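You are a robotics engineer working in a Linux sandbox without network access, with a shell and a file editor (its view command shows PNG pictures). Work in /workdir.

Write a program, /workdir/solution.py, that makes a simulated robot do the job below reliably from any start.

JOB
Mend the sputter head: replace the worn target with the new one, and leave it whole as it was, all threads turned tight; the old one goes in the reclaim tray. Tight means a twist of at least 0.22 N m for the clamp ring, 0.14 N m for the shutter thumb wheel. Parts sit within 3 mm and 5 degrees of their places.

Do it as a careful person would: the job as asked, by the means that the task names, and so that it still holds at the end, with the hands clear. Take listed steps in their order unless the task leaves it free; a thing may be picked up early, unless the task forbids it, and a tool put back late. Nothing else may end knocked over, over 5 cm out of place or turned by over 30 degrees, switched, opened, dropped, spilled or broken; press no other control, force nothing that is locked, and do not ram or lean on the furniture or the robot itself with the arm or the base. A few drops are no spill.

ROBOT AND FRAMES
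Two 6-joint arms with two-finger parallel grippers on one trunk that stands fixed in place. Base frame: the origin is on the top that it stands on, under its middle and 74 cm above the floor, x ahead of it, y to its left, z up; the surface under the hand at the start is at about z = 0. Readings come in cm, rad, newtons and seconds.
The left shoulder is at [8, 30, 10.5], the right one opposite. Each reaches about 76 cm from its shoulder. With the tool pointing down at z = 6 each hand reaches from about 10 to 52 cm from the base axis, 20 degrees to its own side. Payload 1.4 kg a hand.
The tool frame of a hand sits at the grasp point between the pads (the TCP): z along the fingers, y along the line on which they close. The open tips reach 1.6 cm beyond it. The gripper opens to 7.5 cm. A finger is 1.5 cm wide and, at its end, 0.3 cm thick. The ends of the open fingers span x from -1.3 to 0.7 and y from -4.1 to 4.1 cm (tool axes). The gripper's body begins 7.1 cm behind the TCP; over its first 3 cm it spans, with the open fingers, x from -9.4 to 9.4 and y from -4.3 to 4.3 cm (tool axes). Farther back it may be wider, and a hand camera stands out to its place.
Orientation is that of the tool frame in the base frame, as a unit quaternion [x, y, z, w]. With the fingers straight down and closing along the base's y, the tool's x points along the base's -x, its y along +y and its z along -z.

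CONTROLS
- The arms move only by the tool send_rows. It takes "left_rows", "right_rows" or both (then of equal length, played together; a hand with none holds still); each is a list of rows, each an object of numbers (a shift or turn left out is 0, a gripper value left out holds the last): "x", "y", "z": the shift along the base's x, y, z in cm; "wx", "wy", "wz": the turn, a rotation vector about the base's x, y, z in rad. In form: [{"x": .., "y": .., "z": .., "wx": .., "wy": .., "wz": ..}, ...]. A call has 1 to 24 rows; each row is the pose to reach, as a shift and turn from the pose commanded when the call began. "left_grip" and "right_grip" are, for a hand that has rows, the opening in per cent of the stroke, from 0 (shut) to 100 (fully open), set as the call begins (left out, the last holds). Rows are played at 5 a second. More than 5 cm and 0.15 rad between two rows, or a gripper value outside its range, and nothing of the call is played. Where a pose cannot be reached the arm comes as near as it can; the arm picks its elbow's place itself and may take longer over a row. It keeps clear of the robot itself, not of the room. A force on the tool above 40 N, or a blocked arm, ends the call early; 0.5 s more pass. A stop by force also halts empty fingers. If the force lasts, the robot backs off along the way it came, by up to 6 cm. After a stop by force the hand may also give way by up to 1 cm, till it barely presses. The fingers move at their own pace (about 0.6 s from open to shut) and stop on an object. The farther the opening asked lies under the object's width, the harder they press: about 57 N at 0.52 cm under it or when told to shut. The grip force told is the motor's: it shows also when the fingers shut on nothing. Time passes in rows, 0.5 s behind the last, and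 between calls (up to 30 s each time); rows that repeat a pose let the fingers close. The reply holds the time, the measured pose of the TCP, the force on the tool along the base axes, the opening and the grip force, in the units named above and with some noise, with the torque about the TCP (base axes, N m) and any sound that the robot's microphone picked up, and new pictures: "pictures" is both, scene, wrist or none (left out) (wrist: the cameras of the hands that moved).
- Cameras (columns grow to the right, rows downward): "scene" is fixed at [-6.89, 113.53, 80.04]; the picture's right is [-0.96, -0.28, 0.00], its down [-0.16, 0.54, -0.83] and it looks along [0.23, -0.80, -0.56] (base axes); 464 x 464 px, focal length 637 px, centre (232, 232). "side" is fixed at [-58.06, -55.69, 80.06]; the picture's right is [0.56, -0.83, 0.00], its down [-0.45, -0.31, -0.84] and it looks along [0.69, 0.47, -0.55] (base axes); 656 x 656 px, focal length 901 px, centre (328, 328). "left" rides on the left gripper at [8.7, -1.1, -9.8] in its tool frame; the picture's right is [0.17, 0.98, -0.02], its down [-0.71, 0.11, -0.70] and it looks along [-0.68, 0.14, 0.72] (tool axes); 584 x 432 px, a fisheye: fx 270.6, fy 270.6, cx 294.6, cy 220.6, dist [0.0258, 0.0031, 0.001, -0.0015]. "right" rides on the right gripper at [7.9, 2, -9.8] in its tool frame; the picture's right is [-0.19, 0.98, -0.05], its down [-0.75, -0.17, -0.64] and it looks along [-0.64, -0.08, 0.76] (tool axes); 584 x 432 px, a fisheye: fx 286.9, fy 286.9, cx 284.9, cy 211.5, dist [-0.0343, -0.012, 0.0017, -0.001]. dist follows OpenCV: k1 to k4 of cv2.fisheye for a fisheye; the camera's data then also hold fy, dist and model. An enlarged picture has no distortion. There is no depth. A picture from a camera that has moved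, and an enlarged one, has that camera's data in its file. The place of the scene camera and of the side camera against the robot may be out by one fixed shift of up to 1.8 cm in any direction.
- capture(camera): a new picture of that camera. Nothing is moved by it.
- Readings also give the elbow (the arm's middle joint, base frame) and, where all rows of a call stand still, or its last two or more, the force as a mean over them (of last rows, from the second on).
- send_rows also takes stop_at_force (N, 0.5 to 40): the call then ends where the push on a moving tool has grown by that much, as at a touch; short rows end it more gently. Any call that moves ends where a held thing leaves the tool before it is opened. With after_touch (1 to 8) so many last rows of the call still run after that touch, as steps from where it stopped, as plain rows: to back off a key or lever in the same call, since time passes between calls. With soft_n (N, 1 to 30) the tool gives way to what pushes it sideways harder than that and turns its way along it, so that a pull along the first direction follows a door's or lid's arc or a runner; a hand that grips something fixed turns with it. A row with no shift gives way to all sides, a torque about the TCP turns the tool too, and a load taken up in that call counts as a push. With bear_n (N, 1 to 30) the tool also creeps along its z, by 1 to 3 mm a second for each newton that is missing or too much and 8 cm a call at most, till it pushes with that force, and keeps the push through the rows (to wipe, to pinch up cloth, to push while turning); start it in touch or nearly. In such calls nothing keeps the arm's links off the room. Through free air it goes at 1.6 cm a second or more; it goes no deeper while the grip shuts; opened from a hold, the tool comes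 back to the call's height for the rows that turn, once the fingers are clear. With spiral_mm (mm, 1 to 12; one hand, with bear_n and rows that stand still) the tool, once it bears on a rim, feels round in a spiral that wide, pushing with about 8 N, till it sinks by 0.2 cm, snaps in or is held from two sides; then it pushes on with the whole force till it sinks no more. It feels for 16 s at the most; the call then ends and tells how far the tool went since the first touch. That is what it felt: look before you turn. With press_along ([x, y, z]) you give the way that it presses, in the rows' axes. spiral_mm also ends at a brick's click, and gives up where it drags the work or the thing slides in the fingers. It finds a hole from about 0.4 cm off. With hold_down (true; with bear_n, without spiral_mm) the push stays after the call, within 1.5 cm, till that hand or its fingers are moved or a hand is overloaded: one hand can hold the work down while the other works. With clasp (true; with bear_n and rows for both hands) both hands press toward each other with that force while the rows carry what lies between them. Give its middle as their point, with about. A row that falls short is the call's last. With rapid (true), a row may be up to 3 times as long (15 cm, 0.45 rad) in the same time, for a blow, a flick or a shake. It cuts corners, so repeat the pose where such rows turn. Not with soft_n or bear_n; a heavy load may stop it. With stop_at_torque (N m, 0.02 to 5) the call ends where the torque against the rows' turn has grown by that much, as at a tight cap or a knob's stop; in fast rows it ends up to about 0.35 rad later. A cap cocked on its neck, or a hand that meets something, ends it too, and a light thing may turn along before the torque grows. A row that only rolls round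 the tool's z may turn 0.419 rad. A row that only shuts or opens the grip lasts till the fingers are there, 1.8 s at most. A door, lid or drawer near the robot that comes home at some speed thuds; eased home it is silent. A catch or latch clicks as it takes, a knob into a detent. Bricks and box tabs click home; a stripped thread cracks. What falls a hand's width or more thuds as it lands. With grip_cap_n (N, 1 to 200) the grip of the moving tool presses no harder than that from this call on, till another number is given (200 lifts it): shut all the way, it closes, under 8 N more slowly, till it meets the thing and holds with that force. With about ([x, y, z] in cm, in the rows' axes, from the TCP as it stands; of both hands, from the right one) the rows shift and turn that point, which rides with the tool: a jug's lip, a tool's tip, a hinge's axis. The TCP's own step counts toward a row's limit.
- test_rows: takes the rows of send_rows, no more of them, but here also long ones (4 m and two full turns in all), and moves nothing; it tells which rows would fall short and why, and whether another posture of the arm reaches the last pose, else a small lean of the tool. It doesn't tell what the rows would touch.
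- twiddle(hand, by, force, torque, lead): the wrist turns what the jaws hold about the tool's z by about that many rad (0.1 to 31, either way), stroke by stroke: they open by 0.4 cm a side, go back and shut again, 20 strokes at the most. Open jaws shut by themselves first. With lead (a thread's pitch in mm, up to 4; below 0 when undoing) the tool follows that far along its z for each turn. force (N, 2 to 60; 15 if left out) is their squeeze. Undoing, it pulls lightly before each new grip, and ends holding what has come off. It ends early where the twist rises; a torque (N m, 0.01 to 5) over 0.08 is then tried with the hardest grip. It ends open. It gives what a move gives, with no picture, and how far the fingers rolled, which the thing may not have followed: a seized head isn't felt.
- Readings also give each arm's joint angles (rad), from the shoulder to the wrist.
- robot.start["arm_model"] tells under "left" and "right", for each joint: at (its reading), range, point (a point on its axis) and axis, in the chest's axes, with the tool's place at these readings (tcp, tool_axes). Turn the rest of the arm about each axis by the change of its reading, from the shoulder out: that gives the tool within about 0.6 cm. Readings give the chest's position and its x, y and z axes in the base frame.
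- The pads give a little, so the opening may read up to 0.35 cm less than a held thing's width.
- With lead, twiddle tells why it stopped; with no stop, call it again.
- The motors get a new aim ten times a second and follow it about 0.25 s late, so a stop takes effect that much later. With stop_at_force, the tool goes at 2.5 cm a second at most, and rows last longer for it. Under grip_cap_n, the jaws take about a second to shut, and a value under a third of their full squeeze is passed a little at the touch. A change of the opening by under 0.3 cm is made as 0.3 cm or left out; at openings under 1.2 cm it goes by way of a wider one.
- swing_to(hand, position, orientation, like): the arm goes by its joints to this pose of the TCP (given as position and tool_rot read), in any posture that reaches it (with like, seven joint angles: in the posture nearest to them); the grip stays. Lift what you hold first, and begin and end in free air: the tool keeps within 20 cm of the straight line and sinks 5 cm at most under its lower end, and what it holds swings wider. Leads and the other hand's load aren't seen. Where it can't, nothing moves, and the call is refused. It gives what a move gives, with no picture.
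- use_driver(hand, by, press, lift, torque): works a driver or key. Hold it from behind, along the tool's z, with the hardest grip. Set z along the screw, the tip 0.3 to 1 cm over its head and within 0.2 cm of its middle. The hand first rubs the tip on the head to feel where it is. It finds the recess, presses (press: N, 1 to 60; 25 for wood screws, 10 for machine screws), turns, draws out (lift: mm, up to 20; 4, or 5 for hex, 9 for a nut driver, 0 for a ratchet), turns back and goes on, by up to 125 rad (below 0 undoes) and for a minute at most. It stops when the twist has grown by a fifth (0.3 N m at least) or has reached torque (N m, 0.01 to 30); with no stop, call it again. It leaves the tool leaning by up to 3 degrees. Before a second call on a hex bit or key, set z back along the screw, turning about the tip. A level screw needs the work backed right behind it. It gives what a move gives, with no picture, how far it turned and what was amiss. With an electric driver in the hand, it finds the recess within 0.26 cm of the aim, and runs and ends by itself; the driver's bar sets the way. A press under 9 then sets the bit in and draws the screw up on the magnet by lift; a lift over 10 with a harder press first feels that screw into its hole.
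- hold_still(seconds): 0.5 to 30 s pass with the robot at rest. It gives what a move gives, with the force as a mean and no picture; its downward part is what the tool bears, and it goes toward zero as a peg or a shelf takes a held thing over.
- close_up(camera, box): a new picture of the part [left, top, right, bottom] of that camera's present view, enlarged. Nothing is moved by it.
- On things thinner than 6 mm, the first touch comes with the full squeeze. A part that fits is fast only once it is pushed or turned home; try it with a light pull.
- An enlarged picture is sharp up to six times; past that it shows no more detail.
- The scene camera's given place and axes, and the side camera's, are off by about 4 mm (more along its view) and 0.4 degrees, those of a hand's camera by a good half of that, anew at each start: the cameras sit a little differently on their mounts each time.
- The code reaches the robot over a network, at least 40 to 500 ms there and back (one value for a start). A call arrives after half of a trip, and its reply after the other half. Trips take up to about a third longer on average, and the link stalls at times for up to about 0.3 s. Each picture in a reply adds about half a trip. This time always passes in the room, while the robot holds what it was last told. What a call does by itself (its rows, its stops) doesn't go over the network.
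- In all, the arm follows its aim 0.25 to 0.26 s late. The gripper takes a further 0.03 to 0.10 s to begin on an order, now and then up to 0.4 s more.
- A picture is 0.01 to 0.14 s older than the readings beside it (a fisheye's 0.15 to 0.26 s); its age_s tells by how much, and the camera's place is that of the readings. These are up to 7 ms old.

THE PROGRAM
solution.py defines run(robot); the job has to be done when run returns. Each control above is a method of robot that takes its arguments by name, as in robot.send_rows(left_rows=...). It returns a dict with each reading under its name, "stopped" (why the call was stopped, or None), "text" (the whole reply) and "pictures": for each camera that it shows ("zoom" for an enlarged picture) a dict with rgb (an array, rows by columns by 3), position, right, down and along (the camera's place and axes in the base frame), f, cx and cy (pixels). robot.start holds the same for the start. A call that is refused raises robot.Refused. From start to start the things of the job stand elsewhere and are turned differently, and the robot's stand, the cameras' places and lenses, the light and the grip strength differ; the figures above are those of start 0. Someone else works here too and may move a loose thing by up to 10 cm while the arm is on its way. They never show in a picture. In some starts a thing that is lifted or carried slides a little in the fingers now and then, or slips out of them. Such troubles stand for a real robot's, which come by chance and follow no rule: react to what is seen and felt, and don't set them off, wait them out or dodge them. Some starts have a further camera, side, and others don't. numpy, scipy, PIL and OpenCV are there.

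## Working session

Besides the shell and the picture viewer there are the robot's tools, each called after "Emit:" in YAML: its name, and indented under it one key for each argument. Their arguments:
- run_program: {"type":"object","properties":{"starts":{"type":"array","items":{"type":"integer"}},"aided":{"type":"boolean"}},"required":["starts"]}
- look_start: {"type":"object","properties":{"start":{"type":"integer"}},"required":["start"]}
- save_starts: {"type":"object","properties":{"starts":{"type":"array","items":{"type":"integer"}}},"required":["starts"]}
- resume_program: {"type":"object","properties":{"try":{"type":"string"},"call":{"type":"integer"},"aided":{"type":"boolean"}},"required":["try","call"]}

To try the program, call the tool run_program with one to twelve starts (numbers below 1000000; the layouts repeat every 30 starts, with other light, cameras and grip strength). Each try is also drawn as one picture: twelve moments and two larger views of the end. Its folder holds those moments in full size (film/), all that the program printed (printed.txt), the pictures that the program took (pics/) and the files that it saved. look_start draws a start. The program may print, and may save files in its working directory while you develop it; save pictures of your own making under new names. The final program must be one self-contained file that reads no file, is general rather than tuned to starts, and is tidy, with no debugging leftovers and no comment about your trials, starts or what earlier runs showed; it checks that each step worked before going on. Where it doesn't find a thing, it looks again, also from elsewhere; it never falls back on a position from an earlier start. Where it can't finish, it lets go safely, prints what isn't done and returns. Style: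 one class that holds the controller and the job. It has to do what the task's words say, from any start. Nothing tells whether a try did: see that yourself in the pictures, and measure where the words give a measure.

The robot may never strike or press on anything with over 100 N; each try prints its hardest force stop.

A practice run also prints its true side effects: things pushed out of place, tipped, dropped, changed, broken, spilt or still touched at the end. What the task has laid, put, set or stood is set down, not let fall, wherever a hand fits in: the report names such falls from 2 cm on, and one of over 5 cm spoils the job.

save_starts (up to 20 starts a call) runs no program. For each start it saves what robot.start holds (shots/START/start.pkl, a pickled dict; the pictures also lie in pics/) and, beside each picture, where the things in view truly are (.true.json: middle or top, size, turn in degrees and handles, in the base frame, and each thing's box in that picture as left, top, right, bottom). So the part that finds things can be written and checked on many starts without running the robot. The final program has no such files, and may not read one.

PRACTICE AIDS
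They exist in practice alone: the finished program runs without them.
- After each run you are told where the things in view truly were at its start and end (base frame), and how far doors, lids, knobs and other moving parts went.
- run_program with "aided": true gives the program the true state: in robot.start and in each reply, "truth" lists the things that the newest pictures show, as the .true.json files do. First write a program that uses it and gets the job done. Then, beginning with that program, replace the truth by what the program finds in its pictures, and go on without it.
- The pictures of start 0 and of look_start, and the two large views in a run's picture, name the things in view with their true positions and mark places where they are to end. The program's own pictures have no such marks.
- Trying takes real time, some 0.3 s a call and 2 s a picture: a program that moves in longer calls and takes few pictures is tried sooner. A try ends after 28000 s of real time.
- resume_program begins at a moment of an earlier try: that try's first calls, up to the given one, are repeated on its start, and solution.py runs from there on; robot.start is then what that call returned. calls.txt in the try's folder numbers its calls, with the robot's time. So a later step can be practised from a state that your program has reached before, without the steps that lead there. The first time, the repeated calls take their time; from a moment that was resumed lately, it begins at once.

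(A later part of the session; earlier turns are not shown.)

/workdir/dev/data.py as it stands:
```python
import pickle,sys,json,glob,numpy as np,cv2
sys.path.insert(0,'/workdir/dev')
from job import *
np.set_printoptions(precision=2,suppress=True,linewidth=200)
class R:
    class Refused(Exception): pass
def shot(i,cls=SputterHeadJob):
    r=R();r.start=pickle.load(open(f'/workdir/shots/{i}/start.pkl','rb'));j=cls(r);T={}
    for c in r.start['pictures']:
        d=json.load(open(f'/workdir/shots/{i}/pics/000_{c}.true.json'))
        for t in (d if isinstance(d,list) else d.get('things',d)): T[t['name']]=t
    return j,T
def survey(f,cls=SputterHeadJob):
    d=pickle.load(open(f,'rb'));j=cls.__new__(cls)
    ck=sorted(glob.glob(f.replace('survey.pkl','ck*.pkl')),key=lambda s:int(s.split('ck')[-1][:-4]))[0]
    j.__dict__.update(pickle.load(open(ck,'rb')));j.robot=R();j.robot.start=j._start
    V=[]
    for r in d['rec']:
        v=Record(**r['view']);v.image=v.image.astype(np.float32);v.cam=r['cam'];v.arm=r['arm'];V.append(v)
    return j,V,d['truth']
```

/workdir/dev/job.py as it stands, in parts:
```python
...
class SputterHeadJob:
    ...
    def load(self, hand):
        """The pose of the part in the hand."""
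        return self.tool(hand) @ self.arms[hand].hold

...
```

```bash
cd /workdir && cat src/70_find.py; cat dev/wrap.py dev/sol_dev.py; sed -n 30,60p runs/026_start96/calls.log | cut -c1-260
```

```text
    # ---------------------------------------------------------------- the table

    def from_above(self, view, image, height):
        """An image of this view laid out on the map, as if all it shows were at this height."""
        pixels = self.project(view, MAP + (0, 0, self.state[2] + height))
        return self.sample(np.float32(image), pixels) * self.inside(view, pixels)

    @staticmethod
    def bare(view):
        """Where a view shows the bare table, which is plain and bluer than the grey things."""
        light = np.log(cv2.GaussianBlur(view.image, (0, 0), 1) + 10)
        bright = light.max(2) > 4.5
        plain = cv2.morphologyEx(light, cv2.MORPH_GRADIENT, np.ones((3, 3))).max(2) < 0.06
        blue = cv2.GaussianBlur(light[..., 2] - light[..., 0], (0, 0), 2)
        grey = np.median(blue[~bright & (light.max(2) > 3.6)])
        least = np.clip(np.percentile(blue[bright & plain], 90) - 0.07, grey - 0.03, grey + 0.04)
        bluish = (blue > np.where(view.image[..., 2] > 250, 0.01, least)) & (blue < least + 0.3)
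        return cv2.medianBlur(np.uint8(bright & plain & bluish), 3)

    def chart(self):
        """Map how far round each place the table is bare, and where wide things stand."""
        unknown, rooms = np.ones(MAP.shape[:2], bool), []
        for view in self.views:
            view.pose = self.camera(view.hand, read=view.read)
            eye = view.pose[:3, 3]
            error = (0.005 if self.arms[view.hand].looks else 0.03) * norm(MAP - eye, axis=2) ** 2
            bare = self.from_above(view, self.bare(view), 0) > 0.8
            room = depth_in(bare) - error / eye[2]
            bare &= widened(room > 2.4, 6) > 0
            unknown &= ~bare
            rooms.append(room * bare)
        self.free = np.float32(np.max(rooms, 0))
        self.chart_bulk(unknown)

    def chart_bulk(self, unknown):
        """Take what is wide and unknown to rise away from the head, as the leaflet does."""
        known = [(self.state, 9), (self.tray[:3, 3], 7), *[(base, 13) for base in SHOULDER.values()]]
        for place, radius in known:
            unknown = unknown & (norm(MAP[..., :2] - place[:2], axis=2) > radius)
        wide = unknown & (widened(depth_in(unknown) > 8, 11) > 0)
        away = norm(MAP - self.state[:3], axis=2)
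        self.bulk = depth_in(widened(wide, 2))
        self.skyline = np.float32(np.minimum(1.8 * (away + 1 - away[wide].min(initial=50)), 28))

    @staticmethod
    def tint(view, colour):
        weights, least = TINTS[colour]
        return np.clip((np.log(view.image + 10) @ weights - least) / 0.15, 0, 1)

    def spots(self, views, colour, height, radius):
        """Where the views show a patch of this colour and size over the table, likeliest first."""
        votes = np.zeros(MAP.shape[:2])
        for view in views:
            patch = self.from_above(view, self.tint(view, colour), height)
            match = smeared(patch, 0.6 * radius) - 3.5 * smeared(patch, 3 * radius)
            table = smeared(self.from_above(view, self.bare(view), height), 2 * radius)
            votes += smeared(widened(match.clip(0) * (table - 0.1).clip(0, 0.3), 1.3), 1)
        found = []
        while len(found) < 4 and votes.max() > 0.005:
            found.append(MAP.reshape(-1, 3)[votes.argmax()])
            votes[norm(MAP - found[-1], axis=2) < 2 * radius + 3] = 0
        return [spot + (0, 0, self.state[2]) for spot in found]

    # ---------------------------------------------------------------- finding things

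    def places_round(self, place, *heights):
        """A fine grid round a place, at these heights above the table."""
        grid = np.mgrid[-13:13:0.25, -13:13:0.25, :1].reshape(3, -1).T
        return np.concatenate([grid + (*place[:2], self.state[2] + z) for z in heights])

    def scan(self, view, shape, places, slant):
        """The best fit of a shape that stands at one of these places, slanting about so much."""
        main = max((solid for solid in shape if solid.kind == "tube"), key=lambda ring: ring.radius)
        rings = [solid for solid in shape if (solid.x, solid.y) == (main.x, 0)]
        middle, above = np.array([main.x, 0, 0]), np.array([main.x, 0, 1e3])
        points, ways = self.outline(rings, above)
        some = np.flatnonzero(~self.hidden(shape, points, above, -0.012))
        some = some[::len(some) // 90 + 1]
        world = places[:, None] + (points[some] - middle) * self.size
        pixels = self.project(view, world)
        dx, dy = np.moveaxis(self.project(view, world + 0.01 * ways[some]) - pixels, 2, 0)
        wanted = np.dstack([dy * dy - dx * dx, -2 * dx * dy]) / (dx * dx + dy * dy + 1e-12)[..., None]
        merit = (self.sample(self.edge_field(view, 2), pixels) * wanted).sum(2)
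        merit = (merit * self.inside(view, pixels)).mean(1)
        merit *= self.in_sight(view, [], np.eye(4), 1, places + (0, 0, main.high))
        fits = []
        for _ in range(8 if rings == shape else 3):
            place = places[merit.argmax()]
            merit[norm((places - place)[:, :2], axis=1) < 1.5] = -1
            for yaw in [0] if rings == shape else np.linspace(0, 2 * np.pi, 12, endpoint=False):
                guess = frame(place, (0, 0, yaw)) @ frame(-middle * self.size)
                spread = np.diag([0.4, 0.4, 0, slant, slant, 0.17])
                spread[:3, 2] = 0.035 * (view.pose[:3, 3] - place)
                spread[:3, 5] = np.cross((0, 0, 0.17), guess[:3, 3] - place)
                fits.append(self.fit(view, shape, guess, spread @ spread.T))
            if max(map(self.credit, fits)) > SURE:
                break
        return max(fits, key=self.credit)

    @staticmethod
    def credit(fit):
        """A fit's score, lessened where few edges bear it out."""
        return fit.score * min(1, fit.count / 60)

    def nearer_hand(self, place):
        return min(HANDS, key=lambda hand: norm(place[:2] - SHOULDER[hand][:2]))

    def look_from(self, hand, place, roll, back):
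        """Bring the hand above all things, its camera turned by roll and so far back from a place."""
        out = complex(*place[:2] - SHOULDER[hand][:2])
        out -= back * np.exp(1j * (np.angle(out) + roll))
        height = self.state[2] + POST_TOP * self.size + 3.5 + back / 2
        for distance in np.arange(np.clip(abs(out), 18, 40), 17, -2):
            pose = self.high_pose(hand, np.angle(out), distance, roll, height)
            if self.inroad(apply(pose, self.hand_points(hand, OPEN))) < 0.5:
                break
        self.travel(hand, pose, None if self.arms[hand].held else OPEN)

    def look_round(self, hand):
        """Take pictures of the table round the arm's base, and leave the hand at rest."""
        side = np.sign(SHOULDER[hand][1])
        for pose in (self.high_pose(hand, 0, 19, -1.2 * side), self.high_pose(hand, 0, 19, 1.2 * side),
                     self.rest_pose(hand)):
            self.travel(hand, pose, OPEN)
            self.views.append(self.picture(hand))

    def sightings(self, colour, height, radius):
        """Where the pictures so far and new ones of the fixed cameras show such a patch."""
        cameras = self.robot.start["pictures"]
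        views = [self.view_of(picture) for picture in cameras.values()] + self.views
        views += [self.picture(camera) for camera in cameras if camera not in HANDS]
        return self.spots(views, colour, height, radius)

    def find_head(self, hand, place):
        """Look for the head round a place, from one side after another. Tells if it is there."""
        for roll, back in LOOKOUTS:
            self.look_from(self.switch_to(hand), place, roll, back + 3)
            fit = self.scan(self.picture(hand), self.head_shape(),
                            self.places_round(place, -1.6, 0, 1.6), 0.04)
            if self.credit(fit) > SURE:
                self.state[[0, 1, 3]] = *fit.pose[:2, 3], heading(fit.pose)
                self.doubt[[0, 1, 3], [0, 1, 3]] += 2, 2, 0.01
                if self.look_at_head(hand):
                    return True
        return False

    def find_part(self, hand, place, name):
        """Look for a part on its seat and round a place. Tells if it is there."""
        shape, fits, places = PARTS[name].shape, [], self.places_round(place, 0.5)
        places = places[(self.on_map(self.bulk, places) < 6) | (norm(places - place, axis=1) < 4)]
        beside_base = norm(place[:2] - SHOULDER[hand][:2]) < 22
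        for roll, _ in LOOKOUTS[::-1] if beside_base else LOOKOUTS:
            self.look_from(self.use(hand), place, roll, 6)
            view = self.picture_of(hand, name)
            fits.append(self.scan(view, shape, places, 0.12))
            seated = self.fit(view, shape, self.seat(name), [0.15, 0.15, 0.6, 0.07, 0.07, 0.15])
            if (seated.pose - self.seat(name))[2, 3] > -0.35 and norm(place[:2] - self.state[:2]) < 12:
                fits.append(seated)
            best = max(fits, key=self.credit)
            if self.credit(best) > SURE:
                closer = self.look_at_part(hand, name, best.pose, [0.3, 0.3, 0.5, 0.1, 0.1, 0.05])
                best.pose = best.pose if closer is None else closer
                break
        if self.credit(best) > LIKELY:
            self.note(name, best.pose)
        return self.credit(best) > LIKELY

    def find_tray(self, hand, place):
        """Look for the tray round a place. Tells if it is there."""
        for roll, back in LOOKOUTS:
            self.look_from(self.switch_to(hand), place, roll, back)
            view = self.picture(hand)
            red = binary_fill_holes(self.from_above(view, self.tint(view, "red"), 1.7) > 0.5)
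            depth = depth_in(red) * (norm(MAP - place, axis=2) < 16)
            if depth.max() > 2.5:
                body = red & (widened(depth > max(2.4, depth.max() - 1), depth.max() + 1.5) > 0)
                place = MAP[body].mean(0) + (0, 0, self.state[2] + TRAY_FLOOR)
                if depth.max() > 4.1:
                    self.tray = frame(place)
                    return True
        return False

    def search(self, find, places, *more):
        """Look for a thing at likely places, then all over the table. Tells if it was found."""
        elsewhere = [self.high_pose(hand, bearing, 28, height=0)[:3, 3]
                     for hand in HANDS for bearing in (-1, 0, 1)]
        elsewhere.sort(key=lambda place: norm(place - places[0]) if places else 0)
        return any(find(self.nearer_hand(place), place, *more) for place in places + elsewhere)

    def survey(self):
        """Find the head, the tray, the new target and the free parts of the table."""
        for hand in HANDS:
            self.move(hand, raised(self.tool(hand), 6), 2)
            self.look_round(hand)
        self.chart()
        self.require(self.search(self.find_head, self.sightings("blue", 8.8, 2.6)),
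                     "the head can't be found")
        self.use(self.nearer_hand(self.state))
        self.require(self.search(self.find_tray, self.sightings("red", 1.5, 5.5)),
                     "the reclaim tray can't be found")
        self.chart()
        self.require(self.search(self.find_part, self.sightings("gold", 1.7, 1.6), "new target"),
                     "the new target can't be found")

"""Development wrapper: logging, overlays, checkpoints."""
import sys,pickle,os,time,traceback
import numpy as np,cv2
from job import *
np.set_printoptions(precision=2,suppress=True,linewidth=220)
def overlay(j,view,shape,pose,size,z=1):
    im=cv2.resize(np.clip(view.image[...,::-1],0,255).astype(np.uint8),None,fx=z,fy=z,interpolation=cv2.INTER_CUBIC)
    P,D=j.edges(view,shape,pose,size)
    if len(P):
        uv,n,_=j.across(view,pose,P,D);d,w=j.nearest_edges(view,uv,n,1.2)
        for p,a in zip(uv,w): cv2.circle(im,tuple(np.round(((p+0.5)*z-0.5)*16).astype(int)),14,(0,255,0) if a>0.3 else (0,0,255),-1,cv2.LINE_AA,4)
    return im
class Proxy:
    def __init__(s,robot): s.r=robot;s.start=robot.start;s.Refused=robot.Refused;s.n=0;s.truth={};s.t=0;s.f=open('calls.log','w');s.take(robot.start)
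    def take(s,r):
        s.now={t['name']:t for t in r.get('truth',[])};s.truth.update(s.now)
    def __getattr__(s,name):
        def f(**kw):
            r=getattr(s.r,name)(**kw);s.n+=1;s.take(r);s.t=r.get('t',s.t)
            h=next((h for h in HANDS if h+'_rows' in kw),None)
            o={k:(len(v) if k.endswith('rows') else (round(v,2) if isinstance(v,float) else v)) for k,v in kw.items()}
            line=f"#{s.n} t={s.t} {name} {o}"
            if h:
                extra=[l for l in r['text'].split('\n') if not l.startswith(('left_','right_','chest','t:','left joints allow','right joints allow'))]
                line+=f" p={r[h+'_position']} F={r[h+'_wrist_force']} T={r[h+'_ft_torque']} gap={r[h+'_finger_gap']}/{r[h+'_grasp_force']} q6={r[h+'_joint angles'][6]} {extra or ''}"
            s.f.write(line+'\n');s.f.flush()
            return r
        return f
class Dev(SputterHeadJob):
    def __init__(s,robot,resume=None):
        p=Proxy(robot)
        if resume:
            d=pickle.load(open('/workdir/runs/'+resume,'rb'));p.start=d.pop('_start');p.n=d.pop('_n');s.__dict__.update(d);s.robot=p;s.troubles=(RuntimeError,robot.Refused)
            for v in s.views: v.image=np.float32(cv2.imdecode(v.image,1))
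        else: super().__init__(p)
        os.makedirs('fits',exist_ok=True)
    def log(s,*a):
        a=[round(float(x),3) if isinstance(x,(float,np.floating)) else x for x in a]
        with open('log.txt','a') as f: print(f'#{s.robot.n} t={s.robot.t}',*a,file=f)
    def checkpoint(s,tag=''):
        d={k:v for k,v in s.__dict__.items() if k not in ('robot','troubles')};d['views']=[Record(**{**vars(v),'fields':{},'image':cv2.imencode('.jpg',np.uint8(v.image+.5),[1,97])[1]}) for v in s.views];d['_start']=s.robot.start;d['_n']=s.robot.n
        pickle.dump(d,open(f'ck{s.robot.n}.pkl','wb'));s.log('CHECKPOINT',tag)
    def fit(s,view,shape,guess,doubt,size=None):
        f=super().fit(view,shape,guess,doubt,size);size=size or s.size
        if getattr(s,'quiet',0): return f
        name=next((n for n,p in PARTS.items() if p.shape is shape),'head' if len(shape)>6 else 'other').split()[-1]
        d=between(guess,f.pose);s.log('  fit',name,f.score,'d',d[:3],np.degrees(d[3:]).round(1))
        base=f'fits/{s.robot.n:04d}_{name}'
        if os.path.exists(base+'.jpg'):
            if f.score<s.best_score: return f
        s.best_score=f.score
        cv2.imwrite(base+'.jpg',overlay(s,view,shape,f.pose,size))
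        v={**vars(view),'fields':{},'image':cv2.imencode('.jpg',np.clip(view.image[...,::-1]+.5,0,255).astype(np.uint8),[1,97,cv2.IMWRITE_JPEG_SAMPLING_FACTOR,cv2.IMWRITE_JPEG_SAMPLING_FACTOR_444])[1]}
        pickle.dump(dict(view=v,name=name,mounted=list(s.mounted),guess=guess,doubt=doubt,size=size,pose=f.pose,score=f.score,truth=s.robot.now,head=s.head(),tools={h:s.tool(h) for h in HANDS},gaps={h:s.arms[h].gap for h in HANDS}),open(base+'.pkl','wb'))
        return f
    def settle(s,hand,pose,within=0.05,tries=5):
        n=s.robot.n;super().settle(hand,pose,within,tries);e=between(pose,s.tool(hand));a=s.arms[hand]
        s.log('  settle',s.robot.n-n,e[:3],np.degrees(e[3:]).round(1),*(['load-seat',(s.load(hand)-s.seat(a.held))[:3,3],s.true(a.held)] if a.held else []))
    def wiggle(s,hand,pose):
        super().wiggle(hand,pose);a=s.arms[hand];s.log('  WIGGLE',(s.load(hand)-s.seat(a.held))[:3,3],s.true(a.held))
    def true(s,key):
        key={'shutter':'shutter$'}.get(key,key)
        t=next((t for n,t in s.robot.now.items() if key in n+'$'),None)
        return t and (t['centre'],t.get('yaw'),t.get('tilt'),t.get('foot_top_z'))
    def cheat(s):
        f=s.robot.truth['head flange'];s.state[:5]=f['centre'][:2]+[f['foot_top_z'][0],np.radians(f['yaw']),(f['size'][0]+f['size'][2])/27.5]
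def _traced(name):
    def f(s,*a,**k):
        r=getattr(SputterHeadJob,name)(s,*a,**k)
        s.log(name,*[x for x in a if isinstance(x,str)],'->',r if isinstance(r,(bool,np.bool_,str,Record)) else (round(float(r[1]),2) if isinstance(r,tuple) else ''),*[s.true(x) for x in a if isinstance(x,str) and x in PARTS])
        return r
    setattr(Dev,name,f)
for _n in ('pick','insert','set_down','feel_top','use','plan_grip','plan_strokes','unscrew','tighten','find_head','find_part','find_tray'):
    if hasattr(SputterHeadJob,_n): _traced(_n)
def load_fit(path):
    d=pickle.load(open(path,'rb'));v=Record(**d['view']);v.image=cv2.imdecode(v.image,1)[...,::-1].astype(np.float32).copy();d['view']=v;return Record(**d)
def drive(j,first=0,last=99,survey=True):
    try:
        if survey: j.survey();j.log('state',j.state[:5],j.true('flange'),'tray',j.tray[:3,3],'new',j.lying['new target'][:3,3],np.degrees(tilt(j.lying['new target'])))
        for i,(step,name) in list(enumerate(j.steps()))[first:last]:
            j.checkpoint(f'step {i} {step.__name__} {name} flange {j.true("flange")}')
            j.persist(step,name)
        j.travel(j.hand,j.rest_pose(j.hand));print('DONE',j.robot.t)
    except RuntimeError as e: print('FAILED',e,j.robot.n);j.log('FAILED',e)
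    except Exception: print(traceback.format_exc()[-1200:])
def _recover(s,name):
    s.log('RECOVER',name,getattr(s,'last_trouble',''));s.checkpoint('recover '+name);print('at',s.robot.n);SputterHeadJob.recover(s,name)
def _require(s,c,t):
    if not c: s.last_trouble=t;raise RuntimeError(t)
def _twist(s,hand,name):
    n=s.robot.n;a=s.true(name);r=SputterHeadJob.twist(s,hand,name);s.log('twist',name,r,s.robot.n-n,'steps',a,s.true(name),s.true('flange'),s.true('shutter'));return r
def _swing(s,hand,name,poses):
    s.log('  stroke',name,s.reply['stopped'] and 'STOP',s.reply[hand+'_ft_torque'],s.true(name),s.true('flange'));SputterHeadJob.swing_back(s,hand,name,poses)
def _seat(s,hand,name):
    r=SputterHeadJob.check_seat(s,hand,name);s.log('check_seat',name,r,s.true(name),s.true('flange'));return r
Dev.recover=_recover;Dev.require=_require;Dev.twist=_twist;Dev.swing_back=_swing;Dev.check_seat=_seat
def _strain(s,hand,way,sound):
    n=s.robot.n;r=SputterHeadJob.strain(s,hand,way,sound);s.log('strain',sound,r,s.robot.n-n,'steps',s.true('shield'),s.true('flange'));return r
Dev.strain=_strain

def _chart(s):
    SputterHeadJob.chart(s)
    im=np.dstack([s.skyline.clip(0)*9*(s.bulk>0),np.clip(s.free,0,8)*25+50*(s.free>0),s.bulk.clip(0,8)*30]).astype(np.uint8)
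    for n,t in s.robot.truth.items():
        if 'size' in t and 'centre' in t:
            P=apply(frame(t['centre'],(0,0,np.radians(t['yaw']))),np.array([[1,1,0],[1,-1,0],[-1,-1,0],[-1,1,0]])*t['size']/2)
            cv2.polylines(im,[np.round((P-MAP[0,0])/MAP_CELL)[:,1::-1].astype(np.int32)],True,(255,255,255))
    cv2.imwrite('map.png',im[::-1,::-1])
Dev.chart=_chart
def _scan(s,view,shape,around,slant):
    s.quiet=True;f=SputterHeadJob.scan(s,view,shape,around,slant);s.quiet=False
    s.log('  scan',f.score,f.count,f.pose[:3,3],np.degrees(tilt(f.pose)));s.fit(view,shape,f.pose,[.001]*6);return f
Dev.scan=_scan
import sys; sys.path.insert(0,'/workdir/dev')
from wrap import *
def run(robot): drive(Dev(robot))
#30 t=52.5 capture {'camera': 'side'}
#31 t=60.4 send_rows {'left_rows': 24} p=[23.49, 36.19, 20.01] F=[1.7, 1.0, 1.7] T=[-0.02, -0.01, -0.1] gap=7.5/0.0 q6=-0.072 
#32 t=61.2 send_rows {'left_rows': 1} p=[23.48, 36.23, 20.01] F=[-0.2, -0.3, -0.8] T=[-0.04, 0.01, -0.04] gap=7.5/0.0 q6=-0.068 
#33 t=64.7 send_rows {'right_grip': 100.0, 'right_rows': 14} p=[18.68, -17.69, 20.39] F=[-0.1, 1.3, -1.1] T=[-0.01, -0.06, 0.0] gap=7.5/0.0 q6=-0.003 
#34 t=64.7 capture {'camera': 'right'}
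#35 t=64.7 capture {'camera': 'scene'}
#36 t=64.7 capture {'camera': 'side'}
#37 t=70.0 send_rows {'right_rows': 14} p=[23.25, -36.37, 19.84] F=[-0.9, 0.1, -0.8] T=[-0.01, -0.01, -0.03] gap=7.5/0.1 q6=-0.003 
#38 t=73.5 send_rows {'left_grip': 100.0, 'left_rows': 14} p=[5.52, 48.28, 20.98] F=[0.6, -0.3, -0.6] T=[0.0, 0.02, 0.07] gap=7.5/0.1 q6=-1.307 
#39 t=73.5 capture {'camera': 'left'}
#40 t=73.5 close_up {'camera': 'left', 'box': [212, 52, 261, 98]}
#41 t=76.8 send_rows {'grip_cap_n': 200, 'left_grip': 51.59, 'left_rows': 3} p=[5.58, 48.23, 20.93] F=[0.3, -0.4, -0.5] T=[0.01, -0.02, 0.06] gap=3.91/0.1 q6=-1.307 
#42 t=81.3 send_rows {'left_grip': 51.59, 'left_rows': 24} p=[23.06, 31.79, 18.99] F=[1.8, 1.4, 2.1] T=[0.0, 0.08, 0.04] gap=3.91/0.1 q6=-1.48 ['left hand out of reach, approached as far as the arm can: row 19 (row 19: joint 4 at its end (1 is at the shoulder)
#43 t=83.4 hold_still {'seconds': 1.5}
#44 t=84.7 send_rows {'left_grip': 51.59, 'left_rows': 3} p=[22.95, 31.78, 18.91] F=[-0.4, 0.5, 0.6] T=[0.01, -0.01, -0.01] gap=3.91/0.1 q6=-1.48 
#45 t=86.2 send_rows {'left_rows': 4} p=[22.75, 31.76, 21.05] F=[-0.9, -0.8, -3.9] T=[0.0, 0.05, 0.0] gap=3.91/0.1 q6=-1.471 
#46 t=90.1 send_rows {'left_grip': 100.0, 'left_rows': 15} p=[17.02, 9.35, 20.29] F=[0.2, 1.2, -0.1] T=[0.03, 0.0, -0.01] gap=7.5/0.1 q6=-0.065 
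#47 t=90.9 swing_to {'hand': 'left', 'position': [17.175464681941897, 9.206735445778703, 20.399489305666297], 'like': [1.058, -0.112, 0.0, 1.6, 1.456, 1.522, -0.065], 'orientation': [0.5305751656544635, 0.8413909390344854, -0.06744394883494809, 0.0774764161984
#48 t=90.9 close_up {'camera': 'left', 'box': [237, 27, 398, 174]}
#49 t=93.3 send_rows {'left_grip': 100.0, 'left_rows': 5} p=[13.12, 6.39, 20.68] F=[-0.2, 1.6, -1.6] T=[-0.03, 0.01, 0.01] gap=7.5/0.0 q6=-0.063 
#50 t=93.3 capture {'camera': 'left'}
#51 t=93.3 close_up {'camera': 'left', 'box': [290, 141, 349, 190]}
#52 t=97.3 send_rows {'grip_cap_n': 200, 'left_grip': 51.93, 'left_rows': 3} p=[13.11, 6.42, 20.64] F=[-1.0, 2.6, -0.8] T=[-0.06, -0.01, -0.03] gap=3.91/0.1 q6=-0.063 
#53 t=101.5 send_rows {'left_grip': 51.93, 'left_rows': 18} p=[15.2, -0.04, 16.07] F=[-0.8, -1.3, 1.2] T=[0.0, -0.03, 0.02] gap=3.91/0.0 q6=-1.836 
#54 t=101.5 close_up {'camera': 'left', 'box': [204, 6, 394, 162]}
#55 t=103.5 send_rows {'left_grip': 23.08, 'left_rows': 2} p=[15.2, -0.02, 15.99] F=[0.3, -1.1, 1.0] T=[0.03, -0.02, 0.01] gap=1.7/0.0 q6=-1.845 
#56 t=104.6 send_rows {'left_rows': 2} p=[14.98, 0.3, 15.16] F=[-2.0, 4.1, -2.6] T=[-0.06, -0.01, -0.04] gap=1.7/0.2 q6=-1.845 
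#57 t=105.4 send_rows {'left_rows': 1} p=[15.09, -0.03, 15.04] F=[0.6, -2.8, 1.6] T=[0.01, 0.0, -0.01] gap=1.7/0.1 q6=-1.845 
#58 t=106.3 send_rows {'left_rows': 1} p=[15.17, 0.05, 15.16] F=[-0.5, 1.3, -2.1] T=[-0.01, -0.04, 0.0] gap=1.7/0.1 q6=-1.843 
#59 t=108.1 send_rows {'left_rows': 6} p=[15.19, 0.05, 14.45] F=[0.9, -4.4, 6.3] T=[0.13, -0.01, -0.06] gap=1.7/0.0 q6=-1.843 
#60 t=109.2 send_rows {'left_rows': 2} p=[15.17, 0.24, 15.61] F=[-1.9, 2.2, -4.1] T=[-0.06, -0.03, 0.02] gap=1.7/0.0 q6=-1.845 
```

```bash
cd /workdir && grep '^#42 ' runs/026_start96/calls.log; grep -n -i "recover\|scan\|find_part\|fit target\|plan_grip" runs/026_start130/log.txt | head -50; cat runs/026_start130/printed.txt | head -30
```

```text
#42 t=81.3 send_rows {'left_grip': 51.59, 'left_rows': 24} p=[23.06, 31.79, 18.99] F=[1.8, 1.4, 2.1] T=[0.0, 0.08, 0.04] gap=3.91/0.1 q6=-1.48 ['left hand out of reach, approached as far as the arm can: row 19 (row 19: joint 4 at its end (1 is at the shoulder); short by 1.1 cm and 0.07 rad)']
1:#18 t=31.6   scan 0.713 676 [19.49 -2.87 -1.42] 2.182
14:#46 t=79.5   scan 0.831 149 [13.92 19.35 -0.54] 0.969
15:#46 t=79.5   fit target 0.828 d [-0.  0. -0.] [-0. -0. -0.]
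16:#46 t=79.5   fit target 0.0 d [0. 0. 0.] [0. 0. 0.]
17:#47 t=79.5   fit target 0.679 d [0.09 0.14 0.25] [ 0.3 -0.4 -0. ]
18:#47 t=79.5 find_part left new target -> True ([13.9, 19.3, 0.3], 136.0, 0, [-0.4, 0.9])
59:#118 t=199.1 plan_grip left friction collar -> 0.72 ([21.9, -8.7, 10.0], -69.0, 2, [9.5, 10.5])
60:#118 t=199.1 plan_grip right friction collar -> 1.0 ([21.9, -8.7, 10.0], -69.0, 2, [9.5, 10.5])
62:#118 t=199.1 plan_grip right friction collar -> 1.0 ([21.9, -8.7, 10.0], -69.0, 2, [9.5, 10.5])
72:#132 t=221.2 plan_grip left shutter -> 0.62 ([20.7, -5.2, 8.7], -72.0, 2, [7.7, 9.6])
73:#132 t=221.2 plan_grip right shutter -> 1.0 ([20.7, -5.2, 8.7], -72.0, 2, [7.7, 9.6])
75:#132 t=221.2 plan_grip right shutter -> 1.0 ([20.7, -5.2, 8.7], -72.0, 2, [7.7, 9.6])
85:#146 t=245.5 plan_grip left shield -> 1.0 ([20.0, -3.1, 3.8], -72.0, 0, [1.0, 6.7])
86:#146 t=245.5 plan_grip right shield -> 1.0 ([20.0, -3.1, 3.8], -72.0, 0, [1.0, 6.7])
88:#146 t=245.5 plan_grip right shield -> 1.0 ([20.0, -3.1, 3.8], -72.0, 0, [1.0, 6.7])
133:#212 t=361.3 plan_grip left worn target -> -1.09 None
134:#212 t=361.3 plan_grip right worn target -> 1.0 None
136:#212 t=361.3 plan_grip right worn target -> 1.0 None
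140:#221 t=379.3   fit target 0.584 d [-0.05  0.02 -0.02] [ 0.1  0.1 -0.1]
143:#226 t=389.0   fit target 0.672 d [-0.02  0.    0.01] [-0.2 -0.   0.1]
146:#230 t=393.1   fit target 0.669 d [-0.03 -0.04  0.09] [-0.8  0.4  0. ]
149:#232 t=396.3 plan_grip left new target -> 1.0 ([13.9, 19.3, 0.3], 136.0, 0, [-0.4, 0.9])
150:#232 t=396.3 plan_grip right new target -> 0.71 ([13.9, 19.3, 0.3], 136.0, 0, [-0.4, 0.9])
152:#233 t=398.1 plan_grip left new target -> 1.0 ([13.9, 19.3, 0.3], 136.0, 0, [-0.4, 0.9])
153:#236 t=403.2   fit target 0.059 d [-0.26 -1.28 -0.08] [ 5.2  1.5 -0. ]
154:#236 t=403.2 RECOVER new target the new target isn't where it was
155:#236 t=403.2 CHECKPOINT recover new target
158:#243 t=415.1   scan 0.816 148 [16.2  25.56 -0.56] 1.411
159:#243 t=415.1   fit target 0.808 d [ 0. -0. -0.] [0. 0. 0.]
160:#243 t=415.1   fit target 0.512 d [-0.07 -0.    0.18] [-3.1 -0.1  0.1]
161:#244 t=415.1   fit target 0.707 d [0.1  0.11 0.38] [-0.2 -0.2  0. ]
162:#244 t=415.1 find_part left new target -> True ([16.3, 25.4, 0.3], 137.0, 0, [-0.4, 0.9])
163:#244 t=415.1 plan_grip left new target -> 0.76 ([16.3, 25.4, 0.3], 137.0, 0, [-0.4, 0.9])
164:#244 t=415.1 plan_grip right new target -> -1.03 ([16.3, 25.4, 0.3], 137.0, 0, [-0.4, 0.9])
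166:#244 t=415.1 plan_grip left new target -> 0.76 ([16.3, 25.4, 0.3], 137.0, 0, [-0.4, 0.9])
167:#247 t=423.1   fit target 0.661 d [-0.27  0.14 -0.33] [ 0.7  0.8 -0. ]
170:#253 t=430.3   fit target 0.667 d [-0.12 -0.01  0.03] [ 0.8  1.  -0. ]
173:#258 t=436.4   fit target 0.696 d [0.04 0.05 0.01] [ 0.2 -0.2 -0. ]
175:#260 t=442.0   fit target 0.643 d [ 0.01 -0.    0.02] [-0. -0.  0.]
182:#273 t=452.1   fit target 0.623 d [-0.06  0.11 -0.01] [0.8 0.4 0. ]
185:#273 t=452.1 plan_grip left clamp ring -> -1.09 ([13.7, -49.3, 0.7], -38.0, 0, [-0.4, 1.7])
186:#273 t=452.1 plan_grip right clamp ring -> 1.0 ([13.7, -49.3, 0.7], -38.0, 0, [-0.4, 1.7])
188:#274 t=457.8 plan_grip right clamp ring -> 1.0 ([13.7, -49.3, 0.7], -38.0, 0, [-0.4, 1.7])
241:#359 t=578.3 plan_grip left shield -> -1.09 ([19.9, -27.7, 2.5], -167.0, 0, [-0.4, 5.3])
242:#359 t=578.3 plan_grip right shield -> 1.0 ([19.9, -27.7, 2.5], -167.0, 0, [-0.4, 5.3])
244:#359 t=578.3 plan_grip right shield -> 1.0 ([19.9, -27.7, 2.5], -167.0, 0, [-0.4, 5.3])
264:#395 t=627.3 plan_grip left shutter -> -0.61 ([22.4, -20.2, 0.4], -30.0, 0, [-0.4, 1.2])
265:#395 t=627.3 plan_grip right shutter -> 1.0 ([22.4, -20.2, 0.4], -30.0, 0, [-0.4, 1.2])
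267:#395 t=627.3 plan_grip right shutter -> 1.0 ([22.4, -20.2, 0.4], -30.0, 0, [-0.4, 1.2])
285:#421 t=661.7 plan_grip left friction collar -> 0.82 ([8.0, -10.0, 0.1], -70.0, 0, [-0.4, 0.5])
Setback: the new target isn't where it was.
at 236
DONE 842.0
```

```bash
cd /workdir && python3 - <<'E'
import pickle,json
s=pickle.load(open('shots/0/start.pkl','rb'))
print(s['arm_model']['left'])
print(s['text'])
E
sed -n 40,44p runs/026_start96/calls.txt | cut -c1-3000
```

```text
{'at': [0.00785, 0.44977, 0.00017, 1.33675, 1.37864, 1.5694, 0.00785], 'range': [[-2.58309, 3.01942], [-1.53589, 2.05949], [0.0, 0.0], [0.03491, 3.05433], [-1.53589, 1.53589], [0.03491, 3.10669], [-2.05949, 2.05949]], 'point': [[6.0, 30.0, -4.09], [8.0, 29.98, 0.0], [8.0, 29.98, 0.0], [19.48, 29.89, 23.78], [44.69, 29.69, 24.39], [48.47, 29.67, 16.9], [44.43, 29.69, 13.46]], 'axis': [[0.0, 0.0, -1.0], [0.0079, 1.0, 0.0], [0.0, 0.0, 0.0], [0.0079, 1.0, 0.0], [0.0079, 1.0, 0.0], [0.9997, -0.0079, -0.0237], [0.0238, 0.0012, 0.9997]], 'slides': [False, False, False, False, False, False, False], 'tcp': [39.72, 29.68, 0.47], 'tool_axes': [[-0.9997, 0.0001, 0.0238], [0.0001, 1.0, -0.0012], [-0.0238, -0.0012, -0.9997]]}
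t: 0.0
left_position: [39.72, 29.68, 10.96]
left_tool_rot: [0.0, 1.0, -0.001, -0.012]
left_wrist_force: [0.3, -0.8, 0.1]
left_ft_torque: [-0.01, -0.03, -0.02]
left_finger_gap: 7.49
left_grasp_force: 0.0
left_joint angles: [0.009, 0.45, 0.0, 1.337, 1.379, 1.569, 0.007]
left_elbow: [19.51, 29.91, 34.29]
right_position: [39.68, -29.64, 11.77]
right_tool_rot: [-0.003, 1.0, 0.003, -0.02]
right_wrist_force: [-0.1, -0.9, 0.0]
right_ft_torque: [-0.02, -0.02, 0.0]
right_finger_gap: 7.49
right_grasp_force: 0.0
right_joint angles: [0.007, 0.466, 0.0, 1.286, 1.429, 1.564, 0.0]
right_elbow: [19.8, -29.91, 34.1]
chest position: [0.03, 0.01, 10.51]
chest axes: [[1.0, 0.0, 0.0], [0.0, 1.0, 0.0], [0.0, 0.0, 1.0]]
40 74.3 s close_up
41 76.8 s send_rows
42 81.3 s send_rows
43 83.4 s hold_still
44 84.7 s send_rows
```

```bash
cd /workdir && ls runs/026_start96/ck*; cat dev/ck.py; cat dev/fake.py; cat dev/dry.sh; cat dev/ed.py
```

```text
runs/026_start96/ck123.pkl
runs/026_start96/ck137.pkl
runs/026_start96/ck152.pkl
runs/026_start96/ck171.pkl
runs/026_start96/ck220.pkl
runs/026_start96/ck239.pkl
runs/026_start96/ck266.pkl
runs/026_start96/ck347.pkl
runs/026_start96/ck379.pkl
runs/026_start96/ck40.pkl
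runs/026_start96/ck406.pkl
runs/026_start96/ck42.pkl
runs/026_start96/ck431.pkl
import sys; sys.path.insert(0,'/workdir/dev')
from data import *
def ck(path,cls=SputterHeadJob):
    j=cls.__new__(cls);j.__dict__.update(pickle.load(open('/workdir/runs/'+path,'rb')));j.robot=R();j.robot.start=j._start;return j
"""Kinematic dry run of the plans."""
import sys,time,collections;sys.path.insert(0,'/workdir/dev')
from data import *
LO=np.array([-2.58,-1.53,-1.2,-3.05,-1.5,-2.059]);HI=np.array([2.58,2.05,1.45,0.0,1.5,2.059])
def corners(t): return apply(frame(t['centre'],(0,0,np.radians(t['yaw']))),np.array([[1,1,0],[1,-1,0],[-1,-1,0],[-1,1,0]])*t['size']/2)
class Fake(SputterHeadJob):
    def setup(s,T,rng):
        s.T=T;f=T['head flange'];s.state[:5]=f['centre'][:2]+[f['foot_top_z'][0],np.radians(f['yaw']),(f['size'][0]+f['size'][2])/27.5]
        for h in HANDS: a=s.arms[h];s.state[a.first:a.first+6]=rng.normal(size=6)*[0.03,0.01,0.01,0.02,0.05,0.04];a.looks=5;a.felt=True
        L=T['leaflet'];s.leaf=frame(L['centre'][:2]+[s.state[2]],(0,0,np.radians(L['yaw'])))
        free=np.ones(MAP.shape[:2],np.uint8)
        for n,t in T.items():
            if 'size' in t and 'centre' in t: cv2.fillPoly(free,[np.round((corners(t)-MAP[0,0])/MAP_CELL)[:,1::-1].astype(np.int32)],0)
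            elif 'corners' in t: cv2.fillConvexPoly(free,cv2.convexHull(np.round((np.array(t['corners'])-MAP[0,0])/MAP_CELL)[:,1::-1].astype(np.int32)),0)
        loc=apply(inv(s.leaf),MAP);free[(loc[...,1]>10)|(loc[...,1]<-48)|(abs(loc[...,0])>62)]=0
        for h in HANDS: free[(abs(MAP[...,0]-6)<5.5)&(abs(MAP[...,1]-SHOULDER[h][1])<12)]=0
        s.free=depth_in(free);u=free==0
        t=T['reclaim tray'];s.tray=frame(t['centre'][:2]+[s.state[2]+.4]);n=T['new target'];b=T['spares board']
        s.chart_bulk(u);d=np.subtract(n['centre'],b['centre'])[:2];d/=norm(d)
        s.lying['new target']=frame(n['centre'],np.radians(n['tilt'])*np.r_[-d[1],d[0],0])@frame((0,0,-.64))
        s.worst=collections.defaultdict(lambda:(99,''));s.what='';s.used=''
    def mark(s,k,v):
        if v<s.worst[k][0]: s.worst[k]=(round(float(v),2),s.what)
    def play(s,hand,poses,gap=None,**o):
        a=s.arms[hand]
        if gap: a.gap=gap
        for p in poses:
            p=s.eased(hand,p);r=s.reading_for(hand,p);q=s.inverse(hand,r);s.mark('joint',min((q-LO).min(),(HI-q).min()));s.mark('ik',-norm(between(s.tool(hand,read=r),p)))
            P=s.hand_points(hand,a.gap);s.mark('base',s.clearance(apply(r,P),s.base_of(hand)))
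            P=np.r_[P,[(-4.4+4.5*np.cos(t),4.5*np.sin(t),z) for t in np.arange(8)*.785 for z in(-12,-17,-24)]]
            if a.held: P=np.r_[P,s.hull_points(PARTS[a.held].shape,a.hold,0)]
            l=apply(inv(s.leaf)@p,P);w,dp,ht=s.T['leaflet']['size']
            s.mark('leaf',np.max([abs(l[:,0])-w/2,l[:,2]-ht,l[:,1]-dp/2,-(l[:,1]+dp/2)*.88+l[:,2]*.47],0).min())
            a.read=a.aim=r
        return True
    def settle(s,hand,pose,within=0,tries=0): s.play(hand,[pose])
    def look_at_head(s,hand): return True
    def look_at_load(s,hand): pass
    def inspect(s,hand,name): return True
    def grasp(s,hand,name,force): s.arms[hand].gap=PARTS[name].width*s.size;s.used+=hand[0]
    def strain(s,*a): pass
    def check_seat(s,hand,name): s.note(name,s.seat(name));return 0
    def find_tray(s,hand,place): s.look_from(hand,place,0,5);return True
    def plan_grip(s,*a):
        r=super().plan_grip(*a);s.last=r;return r
    def pick(s,name,goal):
        h=super().pick(name,goal);s.mark('merit',s.last[1]);s.mark('lean',-np.arcsin(s.last[0][2,0]));return h
    def turning(s,name):
        hand,plan=s.reach_for_thread(name,'low',0);s.mark('span',plan.high-plan.low);s.grasp(hand,name,1)
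        s.play(hand,s.stroke(name,plan.lean,plan.low,plan.high,0,.3));return hand
    def unscrew(s,name): hand=s.turning(name);s.lift(hand,name,s.seat(name));return hand
    def tighten(s,name): s.withdraw(s.turning(name),name)
def dry(i,seed=0,prep=None):
    j,T=shot(i,Fake);j.setup(T,np.random.default_rng(i+100*seed));t=time.time();err=''
    if prep: prep(j)
    try:
        j.what='survey'
        for h in HANDS: j.move(h,raised(j.tool(h),6),2);[j.travel(h,p,OPEN) for p in (j.high_pose(h,0,19,-1.2),j.high_pose(h,0,19,1.2),j.rest_pose(h))]
        for p in (j.state,j.lying['new target'][:3,3]):
            h=j.use(j.nearer_hand(p));j.what='look'
            for r,b in LOOKOUTS: j.look_from(h,p,r,b)
        for step,name in j.steps(): j.what=step.__name__[:3]+'.'+name.split()[0];step(name)
        j.what='end';j.travel(j.hand,j.rest_pose(j.hand))
    except RuntimeError as e: err=f'FAIL {j.what} {e}'
    lim=dict(joint=0.02,ik=-.05,base=1.2,leaf=2.5,merit=.6,lean=0,span=1.6)
    print(i,j.used,f'{time.time()-t:.0f}s',{k:v for k,v in j.worst.items() if v[0]<lim[k]},err,flush=True);return j
if __name__=='__main__':
    for i in sys.argv[1:]: dry(int(i)%30,int(i)//30)
#!/bin/bash
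cd /workdir; o=${1:-0}; export OMP_NUM_THREADS=1 OPENBLAS_NUM_THREADS=1
(python3 dev/fake.py $(seq $o $((o+14))) > /tmp/o1 2>&1 & python3 dev/fake.py $(seq $((o+15)) $((o+29))) > /tmp/o2 2>&1; wait); cat /tmp/o1 /tmp/o2 | grep -v '{} $'
def edit(path,*pairs):
    p='/workdir/src/'+path if not path.startswith('/') else path
    s=open(p).read()
    for a,b in zip(pairs[::2],pairs[1::2]):
        assert s.count(a)==1,(s.count(a),a)
        s=s.replace(a,b)
    open(p,'w').write(s)
def method(path,name,text):
    """replace a whole method"""
    import re
    p='/workdir/src/'+path;s=open(p).read()
    m=re.search(r'(    @\w+\n)?    def '+name+r'\(.*?(?=\n    def |\n    @|\n    # ---|\Z)',s,re.S)
    s=s[:m.start()]+text.strip('\n')+'\n'+s[m.end():] if text else s[:m.start()]+s[m.end()+1:]
    if not s.endswith('\n\n'): s=s.rstrip('\n')+'\n\n'
    open(p,'w').write(s)
```

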